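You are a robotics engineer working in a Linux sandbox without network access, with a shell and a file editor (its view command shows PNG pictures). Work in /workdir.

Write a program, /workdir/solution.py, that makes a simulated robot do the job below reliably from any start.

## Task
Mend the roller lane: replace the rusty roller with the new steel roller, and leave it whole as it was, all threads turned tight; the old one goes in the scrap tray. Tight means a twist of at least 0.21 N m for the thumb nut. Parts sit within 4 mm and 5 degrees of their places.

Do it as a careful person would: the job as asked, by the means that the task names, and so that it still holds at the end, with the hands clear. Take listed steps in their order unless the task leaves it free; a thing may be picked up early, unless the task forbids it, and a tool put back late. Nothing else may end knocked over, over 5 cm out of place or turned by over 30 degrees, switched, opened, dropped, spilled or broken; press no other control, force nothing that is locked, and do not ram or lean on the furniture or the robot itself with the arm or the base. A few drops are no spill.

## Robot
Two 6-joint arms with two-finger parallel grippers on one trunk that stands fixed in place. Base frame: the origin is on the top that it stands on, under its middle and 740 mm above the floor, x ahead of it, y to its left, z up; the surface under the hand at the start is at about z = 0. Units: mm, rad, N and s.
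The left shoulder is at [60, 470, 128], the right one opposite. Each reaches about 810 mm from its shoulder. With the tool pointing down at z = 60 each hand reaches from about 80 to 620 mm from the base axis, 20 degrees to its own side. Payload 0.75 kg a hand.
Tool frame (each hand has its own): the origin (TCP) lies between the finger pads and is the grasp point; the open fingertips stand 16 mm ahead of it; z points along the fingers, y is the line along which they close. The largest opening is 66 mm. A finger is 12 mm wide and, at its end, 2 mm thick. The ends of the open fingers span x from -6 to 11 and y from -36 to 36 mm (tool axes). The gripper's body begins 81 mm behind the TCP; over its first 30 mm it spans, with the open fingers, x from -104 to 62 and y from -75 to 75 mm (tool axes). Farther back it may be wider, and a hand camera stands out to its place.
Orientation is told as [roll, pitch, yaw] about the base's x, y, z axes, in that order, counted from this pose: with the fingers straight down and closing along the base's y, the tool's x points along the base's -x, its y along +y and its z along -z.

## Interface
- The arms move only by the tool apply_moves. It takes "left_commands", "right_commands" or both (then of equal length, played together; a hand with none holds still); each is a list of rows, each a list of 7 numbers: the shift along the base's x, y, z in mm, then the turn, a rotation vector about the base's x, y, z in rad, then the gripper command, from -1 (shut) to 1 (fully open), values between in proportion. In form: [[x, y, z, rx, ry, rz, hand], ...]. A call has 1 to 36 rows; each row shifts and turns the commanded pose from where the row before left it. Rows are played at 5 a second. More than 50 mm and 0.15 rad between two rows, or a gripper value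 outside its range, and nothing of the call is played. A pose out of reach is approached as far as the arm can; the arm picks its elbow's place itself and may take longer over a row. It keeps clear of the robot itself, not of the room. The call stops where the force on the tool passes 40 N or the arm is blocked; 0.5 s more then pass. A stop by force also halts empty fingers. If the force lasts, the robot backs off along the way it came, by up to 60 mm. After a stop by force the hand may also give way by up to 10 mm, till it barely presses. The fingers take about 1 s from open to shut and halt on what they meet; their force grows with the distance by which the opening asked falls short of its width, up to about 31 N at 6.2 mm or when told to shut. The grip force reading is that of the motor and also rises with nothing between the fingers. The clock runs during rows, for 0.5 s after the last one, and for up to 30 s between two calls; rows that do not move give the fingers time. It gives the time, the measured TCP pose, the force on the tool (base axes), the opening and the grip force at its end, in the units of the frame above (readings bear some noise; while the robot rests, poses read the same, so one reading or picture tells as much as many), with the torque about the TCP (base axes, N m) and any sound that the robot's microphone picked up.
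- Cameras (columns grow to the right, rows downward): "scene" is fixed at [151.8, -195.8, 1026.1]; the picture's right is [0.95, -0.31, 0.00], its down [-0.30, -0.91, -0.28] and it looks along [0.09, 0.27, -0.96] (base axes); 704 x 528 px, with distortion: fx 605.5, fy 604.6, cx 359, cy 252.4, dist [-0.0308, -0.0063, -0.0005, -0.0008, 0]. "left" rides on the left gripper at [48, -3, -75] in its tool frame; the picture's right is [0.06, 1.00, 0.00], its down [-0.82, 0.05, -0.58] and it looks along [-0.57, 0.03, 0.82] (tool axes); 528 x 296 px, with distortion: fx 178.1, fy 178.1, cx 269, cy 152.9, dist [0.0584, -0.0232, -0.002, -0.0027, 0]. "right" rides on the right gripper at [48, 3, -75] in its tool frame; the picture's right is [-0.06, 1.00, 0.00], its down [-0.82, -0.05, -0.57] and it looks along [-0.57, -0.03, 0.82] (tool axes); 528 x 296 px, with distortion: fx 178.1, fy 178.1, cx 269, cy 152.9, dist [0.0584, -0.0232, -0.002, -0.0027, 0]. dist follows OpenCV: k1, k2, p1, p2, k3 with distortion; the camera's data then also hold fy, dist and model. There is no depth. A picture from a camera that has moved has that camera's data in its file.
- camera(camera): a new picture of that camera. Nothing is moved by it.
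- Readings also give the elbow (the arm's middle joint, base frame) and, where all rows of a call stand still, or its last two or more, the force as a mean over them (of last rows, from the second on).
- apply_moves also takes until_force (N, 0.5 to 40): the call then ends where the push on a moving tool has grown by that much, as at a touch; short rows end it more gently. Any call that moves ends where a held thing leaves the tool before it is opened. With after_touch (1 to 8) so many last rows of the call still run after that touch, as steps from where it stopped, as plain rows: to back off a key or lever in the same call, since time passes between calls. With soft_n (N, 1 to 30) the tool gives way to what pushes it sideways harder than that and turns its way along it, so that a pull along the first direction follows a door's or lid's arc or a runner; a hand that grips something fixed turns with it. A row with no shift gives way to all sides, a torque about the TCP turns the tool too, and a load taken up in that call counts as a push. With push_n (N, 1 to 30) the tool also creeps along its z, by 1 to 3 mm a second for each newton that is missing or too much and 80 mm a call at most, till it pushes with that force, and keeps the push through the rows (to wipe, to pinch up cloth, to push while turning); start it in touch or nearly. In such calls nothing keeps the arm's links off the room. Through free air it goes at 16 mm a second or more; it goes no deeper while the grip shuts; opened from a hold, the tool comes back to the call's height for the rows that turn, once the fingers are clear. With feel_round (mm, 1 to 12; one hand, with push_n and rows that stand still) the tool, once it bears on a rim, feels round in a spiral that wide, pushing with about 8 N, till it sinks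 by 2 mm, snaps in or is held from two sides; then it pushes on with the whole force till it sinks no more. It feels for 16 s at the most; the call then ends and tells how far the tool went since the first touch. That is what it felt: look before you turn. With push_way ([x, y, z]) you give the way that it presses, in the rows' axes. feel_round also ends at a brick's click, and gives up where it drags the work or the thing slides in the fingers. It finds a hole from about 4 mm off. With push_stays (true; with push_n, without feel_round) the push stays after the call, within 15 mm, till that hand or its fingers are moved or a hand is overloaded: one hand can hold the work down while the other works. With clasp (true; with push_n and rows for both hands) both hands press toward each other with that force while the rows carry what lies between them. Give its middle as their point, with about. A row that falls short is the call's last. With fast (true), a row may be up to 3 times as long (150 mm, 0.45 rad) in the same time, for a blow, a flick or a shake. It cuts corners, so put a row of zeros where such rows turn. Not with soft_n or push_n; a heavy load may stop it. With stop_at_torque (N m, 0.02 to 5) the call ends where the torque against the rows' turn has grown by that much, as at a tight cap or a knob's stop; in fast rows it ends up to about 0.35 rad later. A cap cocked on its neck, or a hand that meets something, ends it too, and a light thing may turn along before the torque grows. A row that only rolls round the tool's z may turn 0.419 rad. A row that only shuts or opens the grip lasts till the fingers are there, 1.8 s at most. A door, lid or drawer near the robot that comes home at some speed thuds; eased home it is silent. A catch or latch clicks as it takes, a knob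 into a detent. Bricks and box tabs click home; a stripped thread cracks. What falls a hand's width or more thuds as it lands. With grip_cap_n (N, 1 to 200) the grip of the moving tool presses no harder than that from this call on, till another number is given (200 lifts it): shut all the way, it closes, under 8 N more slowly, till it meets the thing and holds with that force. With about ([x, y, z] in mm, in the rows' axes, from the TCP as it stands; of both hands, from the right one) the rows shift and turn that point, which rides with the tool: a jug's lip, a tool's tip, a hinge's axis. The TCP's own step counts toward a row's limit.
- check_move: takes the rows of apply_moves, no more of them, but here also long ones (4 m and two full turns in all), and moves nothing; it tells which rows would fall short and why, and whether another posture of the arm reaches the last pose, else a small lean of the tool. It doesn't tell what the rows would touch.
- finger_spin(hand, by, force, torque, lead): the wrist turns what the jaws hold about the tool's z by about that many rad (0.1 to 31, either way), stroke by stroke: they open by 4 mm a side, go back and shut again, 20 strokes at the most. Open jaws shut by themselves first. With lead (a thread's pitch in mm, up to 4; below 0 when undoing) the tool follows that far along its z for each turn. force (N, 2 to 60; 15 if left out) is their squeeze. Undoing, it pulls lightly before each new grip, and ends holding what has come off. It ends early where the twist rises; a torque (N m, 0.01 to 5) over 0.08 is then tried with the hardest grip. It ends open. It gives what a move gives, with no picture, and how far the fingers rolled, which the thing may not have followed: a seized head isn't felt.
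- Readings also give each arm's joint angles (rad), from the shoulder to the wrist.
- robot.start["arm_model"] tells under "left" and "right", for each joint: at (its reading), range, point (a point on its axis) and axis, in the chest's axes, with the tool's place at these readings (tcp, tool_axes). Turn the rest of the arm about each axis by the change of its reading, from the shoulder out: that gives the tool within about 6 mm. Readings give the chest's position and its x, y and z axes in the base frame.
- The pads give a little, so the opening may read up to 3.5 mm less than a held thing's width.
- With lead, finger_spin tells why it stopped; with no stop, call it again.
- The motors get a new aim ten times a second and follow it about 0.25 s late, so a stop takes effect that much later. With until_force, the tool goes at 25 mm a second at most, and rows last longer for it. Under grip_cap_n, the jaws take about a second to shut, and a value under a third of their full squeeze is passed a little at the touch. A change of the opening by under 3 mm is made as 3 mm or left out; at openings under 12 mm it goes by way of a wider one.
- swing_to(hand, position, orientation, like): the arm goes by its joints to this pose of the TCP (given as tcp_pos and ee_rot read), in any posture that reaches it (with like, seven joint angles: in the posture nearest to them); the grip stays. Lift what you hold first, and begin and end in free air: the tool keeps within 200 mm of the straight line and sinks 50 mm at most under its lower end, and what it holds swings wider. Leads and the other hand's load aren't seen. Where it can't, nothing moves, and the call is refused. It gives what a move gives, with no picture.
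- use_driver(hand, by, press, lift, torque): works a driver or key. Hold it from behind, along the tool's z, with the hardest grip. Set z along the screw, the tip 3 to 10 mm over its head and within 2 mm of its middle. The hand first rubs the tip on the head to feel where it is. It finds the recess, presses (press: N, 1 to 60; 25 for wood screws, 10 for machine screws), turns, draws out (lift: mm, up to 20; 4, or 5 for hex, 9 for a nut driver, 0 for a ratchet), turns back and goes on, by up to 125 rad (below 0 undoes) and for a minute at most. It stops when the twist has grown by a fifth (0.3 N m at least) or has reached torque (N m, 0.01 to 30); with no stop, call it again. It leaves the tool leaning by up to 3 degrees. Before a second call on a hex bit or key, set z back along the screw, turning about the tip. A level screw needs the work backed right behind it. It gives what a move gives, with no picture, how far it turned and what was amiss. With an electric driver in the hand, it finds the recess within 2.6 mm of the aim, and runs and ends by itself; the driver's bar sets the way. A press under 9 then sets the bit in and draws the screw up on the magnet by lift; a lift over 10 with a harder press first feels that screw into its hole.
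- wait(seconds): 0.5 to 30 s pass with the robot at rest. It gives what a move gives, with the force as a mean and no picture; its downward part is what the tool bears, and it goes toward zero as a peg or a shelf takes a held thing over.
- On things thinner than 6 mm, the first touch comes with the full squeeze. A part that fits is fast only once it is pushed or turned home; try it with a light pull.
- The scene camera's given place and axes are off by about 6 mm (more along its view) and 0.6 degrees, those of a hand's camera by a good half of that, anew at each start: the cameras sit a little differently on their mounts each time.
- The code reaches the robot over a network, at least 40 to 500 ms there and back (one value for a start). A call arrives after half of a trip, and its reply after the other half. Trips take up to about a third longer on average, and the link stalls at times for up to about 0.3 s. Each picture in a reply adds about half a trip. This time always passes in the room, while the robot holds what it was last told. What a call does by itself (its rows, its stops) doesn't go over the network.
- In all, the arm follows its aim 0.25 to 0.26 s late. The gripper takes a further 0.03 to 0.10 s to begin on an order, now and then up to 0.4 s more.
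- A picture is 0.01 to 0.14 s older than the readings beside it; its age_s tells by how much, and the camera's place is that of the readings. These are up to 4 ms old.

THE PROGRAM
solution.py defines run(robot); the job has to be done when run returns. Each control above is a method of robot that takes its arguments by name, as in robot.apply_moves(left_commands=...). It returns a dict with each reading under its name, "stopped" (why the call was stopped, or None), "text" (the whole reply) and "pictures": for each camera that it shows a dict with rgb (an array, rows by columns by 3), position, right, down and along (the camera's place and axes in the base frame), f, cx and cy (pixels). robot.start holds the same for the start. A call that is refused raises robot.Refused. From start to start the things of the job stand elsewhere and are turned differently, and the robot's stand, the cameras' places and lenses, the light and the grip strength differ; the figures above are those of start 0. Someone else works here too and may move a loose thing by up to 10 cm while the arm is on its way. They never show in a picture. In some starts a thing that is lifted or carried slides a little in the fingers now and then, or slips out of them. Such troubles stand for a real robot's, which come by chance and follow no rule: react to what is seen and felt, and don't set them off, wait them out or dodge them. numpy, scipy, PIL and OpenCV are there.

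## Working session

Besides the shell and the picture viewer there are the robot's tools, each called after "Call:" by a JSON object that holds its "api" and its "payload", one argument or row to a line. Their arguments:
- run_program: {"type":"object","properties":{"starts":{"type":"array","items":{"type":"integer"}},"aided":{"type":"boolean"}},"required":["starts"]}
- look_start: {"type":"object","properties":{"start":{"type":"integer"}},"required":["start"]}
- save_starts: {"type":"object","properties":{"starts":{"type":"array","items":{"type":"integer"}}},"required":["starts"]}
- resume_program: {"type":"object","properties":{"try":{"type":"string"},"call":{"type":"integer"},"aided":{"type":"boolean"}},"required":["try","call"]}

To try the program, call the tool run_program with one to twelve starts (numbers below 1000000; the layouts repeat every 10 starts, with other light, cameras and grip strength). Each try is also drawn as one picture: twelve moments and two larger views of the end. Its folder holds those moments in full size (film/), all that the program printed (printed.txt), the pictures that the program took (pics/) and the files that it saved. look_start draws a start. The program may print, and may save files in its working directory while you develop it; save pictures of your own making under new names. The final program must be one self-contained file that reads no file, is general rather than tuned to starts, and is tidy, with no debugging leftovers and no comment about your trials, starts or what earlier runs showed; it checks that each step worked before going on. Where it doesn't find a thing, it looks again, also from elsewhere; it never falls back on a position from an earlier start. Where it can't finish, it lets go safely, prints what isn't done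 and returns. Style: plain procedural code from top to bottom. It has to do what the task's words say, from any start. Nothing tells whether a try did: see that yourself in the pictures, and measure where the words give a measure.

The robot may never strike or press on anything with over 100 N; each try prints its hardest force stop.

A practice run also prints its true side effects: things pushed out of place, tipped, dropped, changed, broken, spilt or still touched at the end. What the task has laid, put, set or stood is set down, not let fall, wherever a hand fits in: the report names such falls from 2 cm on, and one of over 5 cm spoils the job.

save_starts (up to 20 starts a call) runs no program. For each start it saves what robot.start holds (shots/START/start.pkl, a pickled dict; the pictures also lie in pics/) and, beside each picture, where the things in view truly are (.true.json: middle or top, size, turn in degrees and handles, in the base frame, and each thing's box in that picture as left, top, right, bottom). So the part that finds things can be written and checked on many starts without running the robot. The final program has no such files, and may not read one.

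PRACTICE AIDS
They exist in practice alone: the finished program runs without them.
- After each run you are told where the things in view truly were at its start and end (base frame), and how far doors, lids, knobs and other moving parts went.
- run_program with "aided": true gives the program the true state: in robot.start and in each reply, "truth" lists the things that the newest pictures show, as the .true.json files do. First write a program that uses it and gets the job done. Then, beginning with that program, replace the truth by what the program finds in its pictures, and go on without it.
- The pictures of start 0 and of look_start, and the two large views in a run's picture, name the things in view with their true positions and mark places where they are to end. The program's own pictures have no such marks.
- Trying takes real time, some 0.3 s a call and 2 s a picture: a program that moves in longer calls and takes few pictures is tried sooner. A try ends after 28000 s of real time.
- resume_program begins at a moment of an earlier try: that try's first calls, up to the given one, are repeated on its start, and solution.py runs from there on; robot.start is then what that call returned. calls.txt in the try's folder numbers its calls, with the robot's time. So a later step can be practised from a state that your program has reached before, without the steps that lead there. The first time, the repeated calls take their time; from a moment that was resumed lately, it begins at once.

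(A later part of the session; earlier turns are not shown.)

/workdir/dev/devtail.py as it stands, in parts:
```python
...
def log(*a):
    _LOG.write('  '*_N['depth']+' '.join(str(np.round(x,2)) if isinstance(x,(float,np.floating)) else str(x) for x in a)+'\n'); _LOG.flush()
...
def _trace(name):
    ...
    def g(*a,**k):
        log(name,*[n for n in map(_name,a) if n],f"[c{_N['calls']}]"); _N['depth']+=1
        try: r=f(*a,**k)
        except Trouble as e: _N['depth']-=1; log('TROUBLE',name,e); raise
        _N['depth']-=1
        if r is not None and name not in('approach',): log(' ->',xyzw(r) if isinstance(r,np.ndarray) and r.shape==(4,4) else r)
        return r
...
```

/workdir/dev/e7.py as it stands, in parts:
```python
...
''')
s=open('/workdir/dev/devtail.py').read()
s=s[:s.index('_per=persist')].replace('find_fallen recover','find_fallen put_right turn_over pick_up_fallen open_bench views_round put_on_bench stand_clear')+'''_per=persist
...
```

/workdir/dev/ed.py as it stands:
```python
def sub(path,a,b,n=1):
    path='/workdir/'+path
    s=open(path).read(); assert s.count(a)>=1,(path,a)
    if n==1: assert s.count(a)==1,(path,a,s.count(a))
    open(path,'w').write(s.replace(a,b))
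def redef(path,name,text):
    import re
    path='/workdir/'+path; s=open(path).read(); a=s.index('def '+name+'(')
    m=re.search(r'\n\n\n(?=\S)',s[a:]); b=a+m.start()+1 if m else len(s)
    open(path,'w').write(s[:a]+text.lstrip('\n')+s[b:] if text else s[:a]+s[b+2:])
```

```bash
cd /workdir && python3 - <<'E'
import sys; sys.path.insert(0,'dev')
from ed import *
sub('dev/devtail.py',"name not in('approach',)","name not in('approach','views_round')")
E
cat > dev/lg.sh <<'E'
#!/bin/bash
# lg.sh run pattern n : log from the pattern on
awk "/$2/{f=1} f" /workdir/runs/$1/log.txt | grep -vE "^\s+\[|^\s+\.\.\.|^$|'rgb'|locate lane ok|-> True|settle|^ *inspect|^ *find_again" | cut -c1-${4:-200} | head -${3:-100}
E
chmod +x dev/lg.sh; dev/lg.sh 026_start31 "DROP rusty" 110
```

```text
      DROP rusty roller [392.5, -157.4, 197.6] opening 0.0
    TROUBLE inspect the rusty roller slipped out of the fingers
  TROUBLE find_again the rusty roller slipped out of the fingers
TROUBLE scrap the rusty roller slipped out of the fingers
grip 12.0 F=[2.4, 1.5, 1.3] T=[-0.13, 0.02, -0.02] o=12.0 g=0.0
CHECKPOINT 487 put_right rusty roller t 770.1 cpu 19
put_right rusty roller [c487]
  find_fallen rusty roller [c487]
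        v89 search lane [ 293.5  255.1    0.  -112.9] 0.52 was [ 293.5  255.1    0.  -110.9] 0.3s
    views_round [ 391.  -160.4  192.5   78.5] [c490]
      v90 locate lane FAILED 0.00/0 at [ 367.2 -158.7  201.6  -11. ] corr [0. 0. 0. 0. 0. 0.] thing [0. 0. 0. 0.]
      v93 locate lane FAILED 0.00/0 at [ 289.1 -251.7  200.9   43. ] corr [0. 0. 0. 0. 0. 0.] thing [0. 0. 0. 0.]
    match 5 [ 403. -223.   27.    0.    1.    8.] 0.79
    views_round [ 402.5 -223.2   27.5    8.1] [c502]
      v97 locate lane FAILED 0.00/0 at [ 317.1 -193.3  194.9  -21.5] corr [0. 0. 0. 0. 0. 0.] thing [ 0.  0.  0. -0.]
      v98 locate lane FAILED 0.00/0 at [ 289.9 -302.5  208.2   35.5] corr [ 0.  0.  0.  0. -0.  0.] thing [ 0.  0.  0. -0.]
    match 9 [ 402. -223.   27.    0.    1.    8.] 0.86
    v98 recognise True lie 0 [ 399. -226.   20.    8.    1.   10.] TRUE ([400.0, -219.0, 20.0], -81.0, 90)
      shares {0: 0.66}
  pick_up_fallen right rusty roller [0. 0. 0. 0.] [c511]
    v99 recognise True lie 0 [ 400. -226.   21.    8.    1.    9.] TRUE ([400.0, -219.0, 20.0], -81.0, 90)
      shares {0: 0.35}
    v100 recognise False lie 0 [ 400. -226.   21.    8.    1.    9.] TRUE ([400.0, -219.0, 20.0], -81.0, 90)
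      shares {0: 0.32}
  TROUBLE pick_up_fallen the rusty roller cannot be seen from close by
TROUBLE put_right the rusty roller cannot be seen from close by
CHECKPOINT 518 put_right rusty roller t 850.4 cpu 23
put_right rusty roller [c518]
  find_fallen rusty roller [c518]
        v101 search lane [ 293.5  255.4    0.  -112.9] 0.52 was [ 293.5  255.4    0.  -110.9] 0.3s
    views_round [ 399.8 -225.7   20.5    9.2] [c521]
      v104 locate lane FAILED 0.00/0 at [ 315.3 -194.4  205.   -21.5] corr [ 0.  0.  0. -0. -0. -0.] thing [ 0.  0.  0. -0.]
      v105 locate lane FAILED 0.00/0 at [ 286.6 -305.2  198.5   35.7] corr [ 0.  0.  0.  0. -0. -0.] thing [ 0.  0.  0. -0.]
    match 5 [ 397. -228.   36.    0.    0.    9.] 0.82
    views_round [ 396.6 -228.1   36.1    9.3] [c533]
      v109 locate lane FAILED 0.00/0 at [ 310.4 -198.4  196.2  -21.6] corr [ 0.  0.  0. -0.  0.  0.] thing [0. 0. 0. 0.]
      v110 locate lane FAILED 0.00/0 at [ 285.4 -307.1  208.4   35.5] corr [0. 0. 0. 0. 0. 0.] thing [0. 0. 0. 0.]
    match 9 [ 396. -227.   36.   -0.    0.   10.] 0.88
    v110 recognise True lie 0 [ 399. -226.   19.  -12.    0.   10.] TRUE ([400.0, -219.0, 20.0], -81.0, 90)
      shares {0: 0.68}
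  pick_up_fallen right rusty roller [-6.9  0.   0.   0. ] [c542]
    v111 recognise True lie 0 [ 400. -227.   20.  -12.    0.   10.] TRUE ([400.0, -219.0, 20.0], -81.0, 90)
      shares {0: 0.64}
    v112 recognise True lie 0 [ 400. -227.   20.  -12.    0.   10.] TRUE ([400.0, -219.0, 20.0], -81.0, 90)
      shares {0: 0.79}
    lower 25.7(-0.4,5.9):4 23.5(0.3,4.9):4 20.4(0.0,4.6):4 19.4(0.0,4.6):5 15.8(-0.3,3.8):4 13.8(-0.4,3.1):4 10.7(-0.5,2.4):4 8.2(-0.7,1.9):3 5.9(-0.2,1.3):4 3.3(0.6,1.1):3 1.1(0.2,0.6):3 -0.0(-0.5,0.
    grip 0 F=[-3.7, -0.9, 7.0] T=[0.34, -0.03, 0.04] o=35.2 g=32.5
  TROUBLE pick_up_fallen the rusty roller is not between the fingers
TROUBLE put_right the rusty roller is not between the fingers
CHECKPOINT 564 put_right rusty roller t 948.2 cpu 27
put_right rusty roller [c564]
  find_fallen rusty roller [c564]
        v113 search lane [ 293.6  255.3    0.  -109. ] 0.53 was [ 293.6  255.3    0.  -111. ] 0.3s
    views_round [ 400.4 -227.    19.7    9.7] [c567]
      v116 locate lane FAILED 0.00/0 at [ 313.5 -198.1  201.3  -21.5] corr [ 0.  0.  0. -0.  0.  0.] thing [0. 0. 0. 0.]
      v117 locate lane FAILED 0.00/0 at [ 286.6 -303.7  200.8   35.2] corr [0. 0. 0. 0. 0. 0.] thing [0. 0. 0. 0.]
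    match 5 [ 396. -227.   36.   -0.    1.   10.] 0.82
    views_round [ 396.3 -227.1   35.9    9.5] [c579]
      v121 locate lane FAILED 0.00/0 at [ 308.8 -196.7  196.3  -21.2] corr [ 0.  0.  0. -0.  0.  0.] thing [0. 0. 0. 0.]
      v122 locate lane FAILED 0.00/0 at [ 284.8 -305.2  206.8   35.4] corr [ 0.  0.  0.  0.  0. -0.] thing [0. 0. 0. 0.]
    match 9 [ 401. -223.   28.    0.    0.    8.] 0.88
    v122 recognise True lie 0 [ 399. -225.   20.  -12.    0.   10.] TRUE ([400.0, -218.0, 20.0], -81.0, 90)
      shares {0: 0.69}
  pick_up_fallen right rusty roller [0. 0. 0. 0.] [c588]
    v123 recognise True lie 0 [ 399. -226.   20.  -12.    1.   10.] TRUE ([400.0, -218.0, 20.0], -81.0, 90)
      shares {0: 0.58}
    v124 recognise True lie 0 [ 399. -226.   21.  -12.    1.   10.] TRUE ([400.0, -218.0, 20.0], -81.0, 90)
      shares {0: 0.8}
    lower 26.4(0.7,6.3):3 24.2(0.6,6.2):3 21.9(0.4,6.0):4 19.4(0.7,4.5):4 18.0(0.3,4.5):7 17.9(0.3,4.5):10
  TROUBLE pick_up_fallen the rusty roller leaves the fingers no room
TROUBLE put_right the rusty roller leaves the fingers no room
CHECKPOINT 603 put_right rusty roller t 1033.0 cpu 31
put_right rusty roller [c603]
  find_fallen rusty roller [c603]
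        v125 search lane [ 293.6  255.2    0.  -112.8] 0.52 was [ 293.6  255.2    0.  -110.8] 0.3s
    views_round [ 399.3 -226.1   20.9    9.6] [c607]
      v128 locate lane FAILED 0.00/0 at [ 312.5 -195.5  196.8  -21.9] corr [ 0.  0.  0. -0.  0.  0.] thing [0. 0. 0. 0.]
      v129 locate lane FAILED 0.00/0 at [ 287.5 -304.4  206.3   35.8] corr [ 0.  0.  0.  0. -0. -0.] thing [0. 0. 0. 0.]
    match 5 [ 397. -227.   36.    0.   -0.   10.] 0.82
    views_round [ 397.1 -226.6   35.6    9.9] [c619]
      v133 locate lane FAILED 0.00/0 at [ 311.5 -197.4  202.6  -21.1] corr [ 0.  0.  0.  0. -0.  0.] thing [ 0.  0.  0. -0.]
      v134 locate lane FAILED 0.00/0 at [ 283.9 -304.1  202.1   35.4] corr [ 0.  0.  0. -0. -0.  0.] thing [ 0.  0.  0. -0.]
    match 9 [ 398. -223.   28.    0.    0.    8.] 0.88
    v134 recognise True lie 0 [ 398. -225.   20.   -3.    0.   10.] TRUE ([400.0, -218.0, 20.0], -81.0, 90)
      shares {0: 0.68}
  pick_up_fallen right rusty roller [0. 0. 0. 0.] [c628]
    v135 recognise True lie 0 [ 399. -226.   21.   -3.    0.   10.] TRUE ([400.0, -218.0, 20.0], -81.0, 90)
      shares {0: 0.42}
    v136 recognise True lie 0 [ 399. -227.   22.   -3.    1.   10.] TRUE ([400.0, -218.0, 20.0], -81.0, 90)
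      shares {0: 0.67}
    lower 27.4(1.2,3.5):3 25.6(1.5,3.8):5 23.4(1.7,3.9):4 21.8(1.9,3.9):5 21.6(1.9,3.9):10
  TROUBLE pick_up_fallen the rusty roller leaves the fingers no room
TROUBLE put_right the rusty roller leaves the fingers no room
CHECKPOINT 642 put_right rusty roller t 1117.6 cpu 35
put_right rusty roller [c642]
  find_fallen rusty roller [c642]
        v137 search lane [ 293.5  255.4    0.  -108.9] 0.53 was [ 293.5  255.4    0.  -110.9] 0.3s
    views_round [ 398.7 -226.6   21.6    9.7] [c646]
      v140 locate lane FAILED 0.00/0 at [ 315.3 -194.4  199.9  -21.4] corr [ 0.  0.  0.  0. -0. -0.] thing [0. 0. 0. 0.]
      v141 locate lane FAILED 0.00/0 at [ 284.4 -306.4  205.1   35.4] corr [ 0.  0.  0. -0. -0. -0.] thing [0. 0. 0. 0.]
    match 5 [ 397. -227.   36.    0.    1.   10.] 0.82
    views_round [ 396.8 -226.9   35.8    9.7] [c658]
      v145 locate lane FAILED 0.00/0 at [ 310.1 -198.   200.8  -21.1] corr [ 0.  0.  0.  0.  0. -0.] thing [0. 0. 0. 0.]
      v146 locate lane FAILED 0.00/0 at [ 286.4 -303.5  202.    35.7] corr [ 0.  0.  0.  0. -0. -0.] thing [0. 0. 0. 0.]
    match 9 [ 396. -227.   36.    0.    0.    9.] 0.89
    v146 recognise True lie 0 [ 399. -225.   20.   10.    0.   10.] TRUE ([400.0, -218.0, 20.0], -81.0, 90)
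      shares {0: 0.69}
  pick_up_fallen right rusty roller [0. 0. 0. 0.] [c667]
    v147 recognise False lie 0 [ 399. -225.   20.   10.    0.   10.] TRUE ([400.0, -218.0, 20.0], -81.0, 90)
      shares {0: 0.24}
```

```bash
cd /workdir && grep -nE "DROP|CHECKPOINT|TROUBLE put_right" runs/026_start33/log.txt | cut -c1-150 | head -60
```

```text
38:CHECKPOINT 35 before 0 far thumb nut t 98.6 cpu 17
113:CHECKPOINT 160 before 1 far guide rail t 275.4 cpu 19
131:CHECKPOINT 193 before 2 far keeper bar t 314.6 cpu 19
149:CHECKPOINT 228 before 3 near thumb nut t 355.2 cpu 20
224:CHECKPOINT 337 before 4 near guide rail t 506.8 cpu 21
239:      DROP near guide rail [282.4, 260.1, 153.1] opening 0.0
244:CHECKPOINT 354 put_right near guide rail t 529.2 cpu 22
1125:CHECKPOINT 420 before 5 near keeper bar t 631.3 cpu 28
1143:CHECKPOINT 452 before 6 rusty roller t 674.8 cpu 28
1191:CHECKPOINT 532 before 7 new roller t 794.9 cpu 30
1223:CHECKPOINT 581 before 8 far keeper bar t 869.3 cpu 31
1235:        DROP far keeper bar [68.2, 178.0, 50.4] opening 0.0
1241:CHECKPOINT 597 put_right far keeper bar t 892.0 cpu 32
2147:CHECKPOINT 717 before 9 far guide rail t 1066.9 cpu 37
2176:CHECKPOINT 768 before 10 near keeper bar t 1123.3 cpu 38
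2203:CHECKPOINT 821 before 11 near guide rail t 1183.5 cpu 39
2216:        DROP near guide rail [323.1, 641.3, 153.3] opening 0.0
2222:CHECKPOINT 836 put_right near guide rail t 1207.8 cpu 39
3096:  CHECKPOINT 883 turn_over t 1294.2 cpu 43
3989:TROUBLE put_right the near guide rail slipped out of the fingers
3991:CHECKPOINT 988 put_right near guide rail t 1456.9 cpu 49
4865:  CHECKPOINT 1034 turn_over t 1546.4 cpu 54
5756:  CHECKPOINT 1142 turn_over t 1710.3 cpu 60
6647:  CHECKPOINT 1248 turn_over t 1867.1 cpu 66
7538:  CHECKPOINT 1355 turn_over t 2030.4 cpu 72
7559:TROUBLE put_right the near guide rail slipped out of the fingers
7561:CHECKPOINT 1400 put_right near guide rail t 2079.9 cpu 73
8435:  CHECKPOINT 1446 turn_over t 2156.9 cpu 78
9326:  CHECKPOINT 1552 turn_over t 2319.9 cpu 83
10217:  CHECKPOINT 1659 turn_over t 2482.3 cpu 89
11108:  CHECKPOINT 1764 turn_over t 2644.5 cpu 94
11999:  CHECKPOINT 1872 turn_over t 2808.2 cpu 100
12890:  CHECKPOINT 1982 turn_over t 2973.8 cpu 105
13781:  CHECKPOINT 2087 turn_over t 3129.9 cpu 111
14672:  CHECKPOINT 2193 turn_over t 3286.8 cpu 117
14691:TROUBLE put_right the near guide rail cannot be laid upright
14692:CHECKPOINT 2254 put_right near guide rail t 3361.5 cpu 118
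15566:  CHECKPOINT 2300 turn_over t 3451.5 cpu 124
16457:  CHECKPOINT 2406 turn_over t 3614.9 cpu 130
17348:  CHECKPOINT 2512 turn_over t 3777.6 cpu 137
18241:TROUBLE put_right the near guide rail slipped out of the fingers
18243:CHECKPOINT 2615 put_right near guide rail t 3937.8 cpu 142
19119:TROUBLE put_right the near guide rail slipped out of the fingers
19121:CHECKPOINT 2661 put_right near guide rail t 4026.3 cpu 147
19995:  CHECKPOINT 2708 turn_over t 4109.8 cpu 153
20886:  CHECKPOINT 2814 turn_over t 4273.5 cpu 159
21777:  CHECKPOINT 2924 turn_over t 4439.4 cpu 165
22668:  CHECKPOINT 3033 turn_over t 4598.2 cpu 171
23559:  CHECKPOINT 3139 turn_over t 4761.6 cpu 177
24450:  CHECKPOINT 3247 turn_over t 4925.7 cpu 183
25341:  CHECKPOINT 3355 turn_over t 5090.3 cpu 188
26232:  CHECKPOINT 3464 turn_over t 5256.1 cpu 194
26251:TROUBLE put_right the near guide rail cannot be laid upright
```

```bash
cd /workdir && dev/lg.sh 026_start33 "CHECKPOINT 836" 130 260 | grep -v "locate lane FAILED"
```

```text
CHECKPOINT 836 put_right near guide rail t 1207.8 cpu 39
put_right near guide rail [c836]
  find_fallen near guide rail [c836]
        v145 search lane [273.6 212.1   0.  -74.7] 0.43 was [267.6 212.1   0.  -76.7] 0.5s
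    views_round [309.7 631.2 142.7  41.1] [c840]
    match 5 [325. 611.  11.   0.  -0.  43.] 0.82
    views_round [324.7 611.3  11.4  43.5] [c850]
    match 9 [325. 611.  12.   0.  -0.  43.] 0.89
    v154 recognise True lie 1 [329. 607.   8.  -0.  -0.  43.] TRUE ([339.0, 613.0, 9.0], 43.0, 90)
      shares {0: 0.74, 1: 0.94}
  pick_up_fallen left near guide rail [0. 0. 0. 0.] [c858]
    v155 recognise True lie 1 [329. 608.   9.  -1.  -0.  43.] TRUE ([339.0, 613.0, 9.0], 43.0, 90)
      shares {0: 0.0, 1: 0.77}
    v156 recognise True lie 1 [327. 606.  11.  -0.  -0.  43.] TRUE ([339.0, 613.0, 9.0], 43.0, 90)
      shares {0: 0.0, 1: 0.93}
    lower 26.7(0.3,-0.3):3 24.1(-0.4,-1.0):4 22.2(0.0,-0.7):4 19.5(-0.1,-1.1):3 17.7(0.6,-0.8):2 14.1(0.6,-0.6):3 12.7(-0.2,-1.1):4 10.2(0.2,-0.9):3 7.0(0.9,-0.6):2 4.1(1.0,-0.6):3 2.2(0.6,-0.8):3 0.1(0.8,-0.5):4
    grip 0 F=[0.5, 0.3, 3.0] T=[-0.01, 0.06, 0.02] o=25.6 g=32.6
    lift left near guide rail 150.0 [c879]
      v157 hold ok 0.78/98 [ 0.3  0.1  0.6 -0.2 -0.7 -0. ]
  CHECKPOINT 883 turn_over t 1294.2 cpu 43
  turn_over left [c883]
    open_bench left near guide rail [c883]
     -> [397.7 511.5   9.  -83. ]
    set_down left [397.7 511.5   9.    7. ] [c883]
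      v158 hold ok 1.00/127 [ 0.5  0.1  0.6 -0.2 -0.7 -0. ]
      lower 44.2(1.3,2.4):2 41.3(1.1,2.1):1 38.3(0.9,2.2):2 35.6(0.5,2.1):2 32.8(0.3,1.9):3 29.6(0.9,1.7):3 26.4(0.7,1.9):2 23.3(0.2,2.0):2 20.7(0.7,1.9):2 17.4(0.3,1.7):2 15.4(0.9,1.6):2 12.3(1.4,2.0):5 12.2(1.4,2.0):13
      v159 locate near guide rail ok 0.99/133 at [403.1 516.1  56.9   5.6] corr [-0.1  0.  -1.  -0.1  0.2 -0.1] thing [-0.1  0.2  0.  -0.1]
    pick_up_fallen left near guide rail [0. 0. 0. 0.] [c903]
      v160 recognise True lie 1 [398. 515.  10.   1.  -0.   6.] TRUE ([411.0, 520.0, 9.0], 5.0, 90)
        shares {0: 0.0, 1: 0.85}
      v161 recognise True lie 1 [397. 515.  10.   1.  -0.   6.] TRUE ([411.0, 520.0, 9.0], 5.0, 90)
        shares {0: 0.0, 1: 0.93}
      lower 28.8(0.7,-0.7):3 25.6(-0.2,-0.8):3 23.8(0.4,-1.1):3 21.4(-0.1,-0.9):4 19.2(0.2,-1.0):4 16.1(-0.0,-1.1):3 14.0(0.5,-1.1):3 11.4(-0.0,-1.3):4 9.0(-0.7,-1.3):4 5.9(-0.4,-1.3):3 3.6(0.2,-1.2):3 1.4(0.2,-1.1):5 -0.8(0.6,-1.1):4
      grip 0 F=[4.4, 0.7, 4.0] T=[0.05, 0.34, -0.03] o=25.6 g=32.8
      lift left near guide rail 150.0 [c925]
        v162 hold ok 1.00/124 [-0.7  0.1 -0.7  0.2 -0.1 -0. ]
    lower 26.3(-0.1,-1.2):1 24.0(-0.7,-1.4):2 22.7(-0.9,-1.6):2 21.0(-0.8,-1.7):3 18.8(-1.1,-1.8):2 18.5(-1.1,-1.7):4 18.4(-1.1,-1.6):8
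  find_fallen near guide rail [c942]
        v163 search lane [271.3 212.3   0.  -74.7] 0.43 was [268.3 212.3   0.  -76.7] 0.6s
    views_round [396.7 508.7  27.6   6.9] [c946]
    match 5 [414. 498.   5.   0.  -0.   7.] 0.63
    views_round [414.2 498.4   5.1   7.1] [c956]
    match 9 [399. 494.   3.  -0.  -0.   7.] 0.76
    v172 recognise True lie 1 [405. 487.   9.   2.   0.   7.] TRUE ([414.0, 492.0, 9.0], 6.0, 90)
      shares {0: 0.63, 1: 0.92}
  pick_up_fallen left near guide rail [0. 0. 0. 0.] [c964]
    v173 recognise True lie 1 [405. 488.   9.   2.  -0.   7.] TRUE ([414.0, 492.0, 9.0], 6.0, 90)
      shares {0: 0.0, 1: 0.76}
    v174 recognise True lie 1 [403. 487.  11.   1.   0.   7.] TRUE ([414.0, 492.0, 9.0], 6.0, 90)
      shares {0: 0.0, 1: 0.9}
    lower 27.2(0.7,0.3):3 25.5(0.5,0.1):4 23.2(0.2,0.4):3 20.7(-0.0,0.3):3 17.4(-0.5,0.1):4 15.0(-0.0,0.1):3 12.2(-0.6,0.2):4 10.2(-0.0,0.2):3 7.8(0.6,0.2):4 4.9(0.4,0.1):3 2.1(0.6,0.3):3 -0.4(0.2,0.2):2
    grip 0 F=[-0.6, -0.4, 3.1] T=[-0.01, 0.06, 0.05] o=25.6 g=32.5
    lift left near guide rail 150.0 [c984]
      STOPPED stopped in row 6 (left hand): the held thing left the tool; the commanded pose is now the measured one
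    TROUBLE lift the near guide rail slipped out of the fingers
  TROUBLE pick_up_fallen the near guide rail slipped out of the fingers
TROUBLE put_right the near guide rail slipped out of the fingers
grip 12.0 F=[-3.3, 0.6, 0.1] T=[0.04, -0.07, -0.01] o=12.2 g=0.1
CHECKPOINT 988 put_right near guide rail t 1456.9 cpu 49
put_right near guide rail [c988]
  find_fallen near guide rail [c988]
        v175 search lane [274.2 212.2   0.  -74.7] 0.43 was [268.2 212.2   0.  -76.7] 0.6s
    views_round [401.7 486.3  54.5   6.9] [c992]
    match 5 [403. 494.   3.   0.   0.   7.] 0.81
    views_round [402.9 493.5   3.2   7.3] [c1002]
    match 9 [400. 493.   3.  -0.   0.   7.] 0.88
    v184 recognise True lie 1 [404. 487.   9.   2.  -0.   7.] TRUE ([412.0, 492.0, 9.0], 6.0, 90)
      shares {0: 0.67, 1: 0.93}
  pick_up_fallen left near guide rail [0. 0. 0. 0.] [c1010]
    v185 recognise True lie 1 [403. 488.   9.   1.   0.   7.] TRUE ([412.0, 492.0, 9.0], 6.0, 90)
      shares {0: 0.0, 1: 0.76}
    v186 recognise True lie 1 [401. 487.  11.   1.   0.   7.] TRUE ([412.0, 492.0, 9.0], 6.0, 90)
      shares {0: 0.0, 1: 0.9}
    lower 28.3(-0.1,-0.0):3 25.6(0.5,-0.0):4 22.3(0.2,-0.2):3 20.2(0.9,-0.1):4 17.8(0.5,0.0):4 15.6(0.2,0.0):3 12.7(-0.2,0.1):3 10.5(-0.2,0.2):4 8.0(-0.4,0.1):4 5.0(0.1,0.2):3 2.3(0.5,0.2):3 0.3(0.3,0.4):3
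    grip 0 F=[2.2, -1.1, 3.4] T=[0.01, 0.1, -0.1] o=25.9 g=32.6
    lift left near guide rail 150.0 [c1030]
      v187 hold ok 0.99/128 [ 0.9  0.1  1.8  0.  -0.4 -0.3]
  CHECKPOINT 1034 turn_over t 1546.4 cpu 54
  turn_over left [c1034]
    open_bench left near guide rail [c1034]
     -> [397.7 511.5   9.  -83. ]
    set_down left [397.7 511.5   9.    7. ] [c1034]
      v188 hold ok 0.99/127 [ 1.4  0.1  1.8  0.1 -0.5 -0.3]
      lower 42.8(-1.2,0.8):3 39.7(-1.0,0.8):2 37.0(-0.9,0.8):3 34.2(-0.8,0.3):1 31.6(-1.1,0.2):3 28.6(-1.3,0.1):2 25.5(-1.4,0.0):2 21.9(-2.7,-0.7):2 19.0(-2.1,-0.5):3 15.8(-1.5,-0.6):2 13.5(-1.8,-0.4):3 12.2(-1.9,-0.4):8 12.0(-1.5,-0.5):15
      v189 locate near guide rail ok 1.00/132 at [399.1 511.7  57.    6.4] corr [-0.2  0.  -0.6  0.   0.1  0. ] thing [ 0.1 -0.   0.   0. ]
    pick_up_fallen left near guide rail [0. 0. 0. 0.] [c1054]
      v190 recognise True lie 1 [392. 510.  11.   0.   0.   7.] TRUE ([405.0, 515.0, 9.0], 6.0, 90)
        shares {0: 0.0, 1: 0.86}
      v191 recognise True lie 1 [391. 510.  11.   0.  -0.   7.] TRUE ([405.0, 515.0, 9.0], 6.0, 90)
        shares {0: 0.0, 1: 0.92}
      lower 26.3(-0.4,-0.6):3 24.0(-0.7,-0.7):3 21.6(-0.9,-0.7):3 19.0(-0.7,-0.6):2 16.7(-1.0,-0.6):3 13.9(-0.6,-0.5):4 11.5(-0.2,-0.4):4 8.8(-0.6,-0.6):3 6.5(-0.5,-0.5):4 4.5(-0.4,-0.1):4 1.4(-0.5,-0.2):3 0.2(-0.9,-0.3):3
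      grip 0 F=[2.1, -0.1, 5.5] T=[0.11, 0.25, -0.11] o=25.6 g=32.7
      lift left near guide rail 150.0 [c1075]
        v192 hold ok 0.99/127 [-1.5  0.1  2.3  0.1 -0.5 -0.1]
    lower 28.9(-0.5,-2.1):1 28.1(-0.4,-2.2):2 26.2(-1.0,-2.4):2 24.3(-0.7,-2.2):1 22.1(-0.7,-2.2):2 20.1(-0.6,-2.3):2 18.4(-0.9,-2.4):3 16.9(-1.1,-2.4):6 16.8(-1.1,-2.4):8 16.8(-1.2,-2.4):12
  find_fallen near guide rail [c1095]
        v193 search lane [274.1 212.2   0.  -74.8] 0.42 was [268.1 212.2   0.  -76.8] 0.6s
    views_round [396.5 508.5  25.1   7.2] [c1099]
    match 5 [402. 501.   4.   0.   0.   6.] 0.67
    views_round [402.  501.1   4.2   5.9] [c1109]
    match 9 [402. 501.   4.  -0.  -0.   6.] 0.76
    v202 recognise True lie 1 [403. 494.   9.   3.   0.   6.] TRUE ([412.0, 498.0, 9.0], 6.0, 90)
      shares {0: 0.68, 1: 0.93}
  pick_up_fallen left near guide rail [0. 0. 0. 0.] [c1117]
    v203 recognise True lie 1 [403. 494.  11.   3.  -0.   6.] TRUE ([412.0, 498.0, 9.0], 6.0, 90)
      shares {0: 0.0, 1: 0.85}
    v204 recognise True lie 1 [403. 494.  11.   3.  -0.   6.] TRUE ([412.0, 498.0, 9.0], 6.0, 90)
      shares {0: 0.0, 1: 0.82}
    lower 25.6(-0.3,-1.3):3 23.1(-0.3,-1.1):4 20.9(-0.6,-0.7):4 17.4(0.1,-0.5):4 15.8(-1.1,-0.5):2 13.3(-0.2,-0.4):4 11.0(-0.7,-0.7):4 8.2(-0.9,-0.5):4 5.9(-0.4,-0.4):4 3.8(-0.4,-0.5):4 1.7(-0.6,-0.4):4 -0.7(-0.6,0.5):4
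    grip 0 F=[-0.3, 0.2, 3.4] T=[-0.06, 0.07, -0.11] o=25.9 g=32.9
    lift left near guide rail 150.0 [c1138]
      v205 hold ok 0.98/127 [-0.1  0.3  0.6  0.1 -0.2 -0.2]
  CHECKPOINT 1142 turn_over t 1710.3 cpu 60
  turn_over left [c1142]
    open_bench left near guide rail [c1142]
     -> [397.7 511.5   9.  -83. ]
    set_down left [397.7 511.5   9.    7. ] [c1142]
      v206 hold ok 0.99/132 [ 0.8  0.2  0.6  0.2 -0.2 -0.2]
      lower 43.3(-2.3,0.3):2 40.3(-2.4,0.1):2 37.8(-1.4,0.4):1 34.6(-0.9,0.3):2 31.3(-1.1,0.3):2 28.5(-1.1,0.2):2 25.7(-1.4,-0.0):3 22.3(-1.7,0.1):2 19.0(-1.0,0.1):3 16.8(-1.5,0.0):3 14.4(-1.9,-0.1):3 12.0(-1.4,-0.0):6 11.4(-1.0,-0.1):10
      v207 locate near guide rail ok 1.00/130 at [399.4 511.8  55.8   6.5] corr [ 0.3  0.1 -0.1 -0.  -0.2 -0. ] thing [-1.7 -0.7  0.   0. ]
    pick_up_fallen left near guide rail [0. 0. 0. 0.] [c1162]
      v208 recognise True lie 1 [392. 511.  11.   0.  -0.   7.] TRUE ([404.0, 516.0, 9.0], 6.0, 90)
        shares {0: 0.0, 1: 0.86}
      v209 recognise True lie 1 [390. 511.  10.   0.  -1.   7.] TRUE ([404.0, 516.0, 9.0], 6.0, 90)
```

```bash
cd /workdir && dev/lg.sh 026_start30 "DROP far thumb" 400 330 | grep -vE "locate lane FAILED|views_round|search lane|find_fallen|hold ok" | sed -E 's/lower .* ([^ ]+ [^ ]+ [^ ]+)$/lower .. \1/' | head -120
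```

```text
    DROP far thumb nut [288.9, 155.3, 149.3] opening 0.0
  TROUBLE seat the far thumb nut slipped out of the fingers
TROUBLE screw_on the far thumb nut slipped out of the fingers
grip 12.0 F=[0.2, 0.7, -0.1] T=[-0.12, -0.01, 0.03] o=12.1 g=0.1
CHECKPOINT 1027 put_right far thumb nut t 1749.1 cpu 36
put_right far thumb nut [c1027]
    match 5 [ 333. -144.   52.    0.    0.  -57.] 0.51
    match 9 [ 337. -163.   44.    0.    0.   15.] 0.52
    v189 recognise False lie 0 [287. 157. 138.   0.   0. -54.] TRUE ([326.0, 222.0, 8.0], 59.0, 0)
      shares {0: 0.14, 1: 0.12, 2: 0.0}
    match 10 [ 336. -165.   44.    0.    0.   20.] 0.59
    match 14 [ 334. -164.   44.    0.    0.   17.] 0.6
    v194 recognise False lie 0 [287. 157. 138.   0.   0. -54.] TRUE ([326.0, 222.0, 8.0], 59.0, 0)
      shares {0: 0.0, 1: 0.06, 2: 0.0}
    match 15 [326. 227.   4.   0.   0. -88.] 0.63
    match 19 [ 334. -164.   44.    0.    0.   19.] 0.63
    v199 recognise False lie 0 [287. 157. 138.   0.   0. -54.] TRUE ([326.0, 222.0, 8.0], 59.0, 0)
      shares {0: 0.19, 1: 0.0, 2: 0.0}
    match 20 [326. 225.   4.   0.   0. -88.] 0.69
    match 24 [327. 224.   3.   0.   0. -88.] 0.71
    v204 recognise True lie 0 [325. 225.   6.   2.   0. -88.] TRUE ([326.0, 222.0, 8.0], 59.0, 0)
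      shares {0: 0.59, 1: 0.44, 2: 0.51}
  pick_up_fallen left far thumb nut [ 0.  0.  0. 30.] [c1084]
    v205 recognise True lie 2 [324. 225.   6.   2.   0. -88.] TRUE ([326.0, 222.0, 8.0], 59.0, 0)
      shares {0: 0.29, 2: 0.65}
    v206 recognise True lie 0 [324. 225.   6.   1.   0. -88.] TRUE ([326.0, 222.0, 8.0], 59.0, 0)
      shares {0: 0.66, 2: 0.5}
    lower 30.6(2.0,-0.5):14
  TROUBLE pick_up_fallen the far thumb nut leaves the fingers no room
TROUBLE put_right the far thumb nut leaves the fingers no room
CHECKPOINT 1098 put_right far thumb nut t 1929.4 cpu 49
put_right far thumb nut [c1098]
    match 5 [329. 224.   4.   0.   0. -88.] 0.69
    match 9 [328. 225.   3.   0.   0. -83.] 0.8
    v216 recognise True lie 0 [325. 225.   7.   2.  -0. -83.] TRUE ([326.0, 222.0, 8.0], 59.0, 0)
      shares {0: 0.58, 1: 0.42, 2: 0.53}
  pick_up_fallen left far thumb nut [ 0.  0.  0. 30.] [c1121]
    v217 recognise True lie 2 [325. 225.   7.   2.  -0. -83.] TRUE ([326.0, 222.0, 8.0], 59.0, 0)
      shares {0: 0.34, 2: 0.38}
    v218 recognise True lie 0 [325. 225.   7.   1.   0. -83.] TRUE ([326.0, 222.0, 8.0], 59.0, 0)
      shares {0: 0.74, 2: 0.47}
    lower 30.4(0.5,1.0):10
  TROUBLE pick_up_fallen the far thumb nut leaves the fingers no room
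TROUBLE put_right the far thumb nut leaves the fingers no room
CHECKPOINT 1135 put_right far thumb nut t 2007.5 cpu 55
put_right far thumb nut [c1135]
    match 5 [328. 225.   3.   0.   0. -83.] 0.72
    match 9 [328. 225.   4.   0.   0. -83.] 0.8
    v228 recognise True lie 0 [325. 225.   7.   2.  -0. -83.] TRUE ([326.0, 222.0, 8.0], 59.0, 0)
      shares {0: 0.6, 1: 0.47, 2: 0.62}
  pick_up_fallen left far thumb nut [ 0.  0.  0. 30.] [c1158]
    v229 recognise True lie 0 [325. 225.   7.   2.  -0. -83.] TRUE ([326.0, 222.0, 8.0], 59.0, 0)
      shares {0: 0.63, 2: 0.48}
    v230 recognise True lie 0 [325. 225.   8.   2.  -0. -83.] TRUE ([326.0, 222.0, 8.0], 59.0, 0)
      shares {0: 0.67, 2: 0.53}
    lower .. 4.0(5.3,2.2):5 1.4(5.3,2.1):4 -0.4(5.3,2.1):5
    grip 0 F=[1.8, 0.0, 5.7] T=[0.01, 0.04, 0.06] o=29.3 g=33.8
    lift left far thumb nut 150.0 [c1179]
  put_on_bench left [c1183]
    share_bench [c1183]
    set_down left [380.  220.    8.2   0. ] [c1183]
      lower .. 14.1(1.9,0.1):4 12.3(2.1,0.2):7 12.2(2.1,0.1):13
      v233 locate far thumb nut ok 0.95/86 at [385.1 221.2  50.2  -8. ] corr [ 0.3 -0.1 -0.8 -0.2 -0.1  0. ] thing [-0.4 -0.1  0.  -0. ]
screw_on far thumb nut [c1203]
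  take left far thumb nut [c1203]
    pick_up left far thumb nut [c1203]
      approach left far thumb nut [c1203]
        v234 locate far thumb nut ok 0.83/49 at [382.2 220.  148.  -37.5] corr [-0.1 -0.  -0.1 -0.   0.   0. ] thing [ 0.4 -0.1  0.   0. ]
        v235 locate far thumb nut ok 0.88/69 at [381.7 219.6  58.  -38.3] corr [-0.   0.  -0.2 -0.  -0.   0. ] thing [ 0.2 -0.2  0.   0. ]
        v236 locate far thumb nut ok 0.80/79 at [384.9 218.2  21.9 -37.4] corr [ 0.  -0.  -0.1 -0.  -0.   0. ] thing [-0.1  0.2  0.  -0. ]
      grip 0 F=[-0.5, 0.4, 3.3] T=[-0.09, -0.08, 0.05] o=29.2 g=33.2
      lift left far thumb nut [c1215]
  seat left 8.0 [c1218]
    lower .. 4.4(1.5,-1.5):8 4.4(1.5,-1.6):9 4.4(1.6,-1.8):14
    work_down left [283.  150.1 106.5 124.9] 8.0 [c1235]
      lower 18.0(1.6,-1.7):3 18.1(1.6,-1.6):10
      wiggle left [283.  150.1 106.5 124.9] 0.8 [c1237]
      lower 11.2(-0.3,0.7):5 11.1(-0.2,0.7):9 11.1(-0.3,0.8):14
  roll -2.67 got -2.67 shift [ 1.8 -2.  -0.3] tilt [ 0.4 -0.9] F=[-3.9, 3.5, 6.3] T=[0.14, 0.0, 0.13] o=29.2 g=32.6 
  screw_down left far thumb nut [c1242]
    roll 5.4 got 5.4 shift [ 0.1 -0.7  3.5] tilt [-0.1 -0.1] F=[-2.0, 2.1, -3.7] T=[-0.11, 0.02, -0.08] o=42.1 g=0.0 
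    offset_seen left far thumb nut 0.3 [c1246]
     -> [ 0.01 -0.08 -0.17]
    grip 0 F=[0.3, 2.9, 0.1] T=[-0.25, 0.24, -0.12] o=29.9 g=33.0
    lower 3.0(0.0,0.0):2 3.0(0.0,-0.0):7 2.9(0.0,-0.0):12
    roll -5.41 got -5.39 shift [ 1.3  1.1 -1.3] tilt [ 0.5 -0.3] F=[-1.8, 3.7, 6.1] T=[-0.16, 0.12, 0.1] o=29.7 g=32.9 {'stop_at_torque': 0.12}
    roll 5.37 got 5.36 shift [1.2 0.3 2.9] tilt [ 0.3 -0. ] F=[-0.9, 1.2, -4.6] T=[0.1, 0.01, -0.16] o=41.8 g=0.1 
    offset_seen left far thumb nut 0.3 [c1261]
     -> [ 0.02 -0.1  -0.31]
    grip 0 F=[-1.4, -0.1, 2.3] T=[-0.21, 0.26, -0.01] o=30.1 g=33.1
    roll -5.38 got -5.38 shift [ 0.8  0.8 -1.1] tilt [0.2 0.1] F=[-0.4, -2.1, 1.5] T=[0.27, -0.14, 0.09] o=30.1 g=32.8 {'stop_at_torque': 0.12}
    roll 5.39 got 5.39 shift [ 1.8 -1.3  3.3] tilt [ 0.5 -0.4] F=[2.1, -3.3, -1.9] T=[0.07, 0.02, -0.09] o=41.9 g=0.1 
    offset_seen left far thumb nut 0.3 [c1272]
     -> [ 0.03 -0.09  0.05]
    grip 0 F=[1.6, -3.2, 5.1] T=[0.18, 0.01, 0.04] o=29.3 g=32.3
    roll -5.39 got -5.38 shift [ 0.4  0.4 -0.9] tilt [ 0.2 -0. ] F=[-0.4, 0.0, 2.5] T=[0.36, -0.16, 0.1] o=29.3 g=32.9 {'stop_at_torque': 0.12}
    roll 5.39 got 5.37 shift [ 0.6 -0.4  2.3] tilt [ 0.1 -0.1] F=[-0.8, 0.2, -3.5] T=[0.09, -0.05, -0.1] o=42.3 g=0.1 
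    offset_seen left far thumb nut 0.3 [c1281]
     -> [ 0.03 -0.13 -0.05]
    grip 0 F=[1.5, -2.2, 4.7] T=[-0.05, 0.28, -0.05] o=29.2 g=33.5
    roll -5.39 got -5.37 shift [ 0.7  0.3 -1. ] tilt [ 0.1 -0.1] F=[-0.3, -0.2, 1.7] T=[0.06, -0.01, 0.05] o=29.2 g=33.3 {'stop_at_torque': 0.12}
    roll 5.39 got 5.39 shift [ 0.9 -0.5  3. ] tilt [ 0.1 -0. ] F=[1.7, -1.0, -1.4] T=[0.07, 0.03, -0.11] o=42.1 g=0.0 
    offset_seen left far thumb nut 0.3 [c1290]
     -> [ 0.   -0.11  0.05]
    grip 0 F=[-1.8, 2.0, 2.1] T=[-0.06, -0.15, 0.05] o=30.1 g=33.1
    roll -5.4 got -5.38 shift [-0.4 -0.2 -1.1] tilt [0.2 0.1] F=[2.7, -3.8, 1.9] T=[-0.13, 0.06, 0.1] o=29.9 g=32.7 {'stop_at_torque': 0.12}
    roll 5.38 got 5.36 shift [-0.1 -2.2  4.1] tilt [ 0.2 -0.3] F=[2.2, -1.8, -2.0] T=[0.1, 0.0, -0.13] o=41.9 g=0.0 
    offset_seen left far thumb nut 0.3 [c1300]
     -> [-0.01 -0.13 -0.09]
    grip 0 F=[0.5, -3.8, 5.2] T=[0.17, -0.09, 0.08] o=30.1 g=32.6
    roll -5.37 got -5.36 shift [ 0.5  0.7 -1.1] tilt [-0.1 -0. ] F=[0.3, -2.4, 1.9] T=[0.31, 0.04, 0.16] o=30.1 g=32.4 {'stop_at_torque': 0.12}
    roll 5.39 got 5.39 shift [0.5 0.4 3.4] tilt [ 0.1 -0.2] F=[-1.7, 2.9, -3.1] T=[-0.06, -0.07, -0.12] o=41.9 g=0.0 
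    offset_seen left far thumb nut 0.3 [c1310]
     -> [ 0.   -0.06 -0.25]
    grip 0 F=[1.7, -0.1, 4.4] T=[0.05, 0.23, 0.03] o=29.3 g=32.6
    STOPPED stopped in row 26 (left hand): the torque grew by the amount asked; the commanded pose is now the measured one
    roll -5.41 got -2.89 shift [ 0.7 -2.3 -0.4] tilt [ 0.6 -0.1] F=[-1.3, 3.8, -2.2] T=[-0.13, 0.04, -0.26] o=29.3 g=32.7 STOP=stopped in row 26 (left hand): the torque grew by the amount asked; the commanded pose is now the measured one {'stop_at_torque': 0.12}
    roll 2.88 got 2.87 shift [ 0.1 -0.8 -0.4] tilt [-0.1 -0. ] F=[-2.4, 4.8, -0.9] T=[-0.02, -0.08, -0.08] o=42.3 g=0.2 
    offset_seen left far thumb nut 0.3 [c1320]
     -> [ 0.02 -0.06 -0.02]
```

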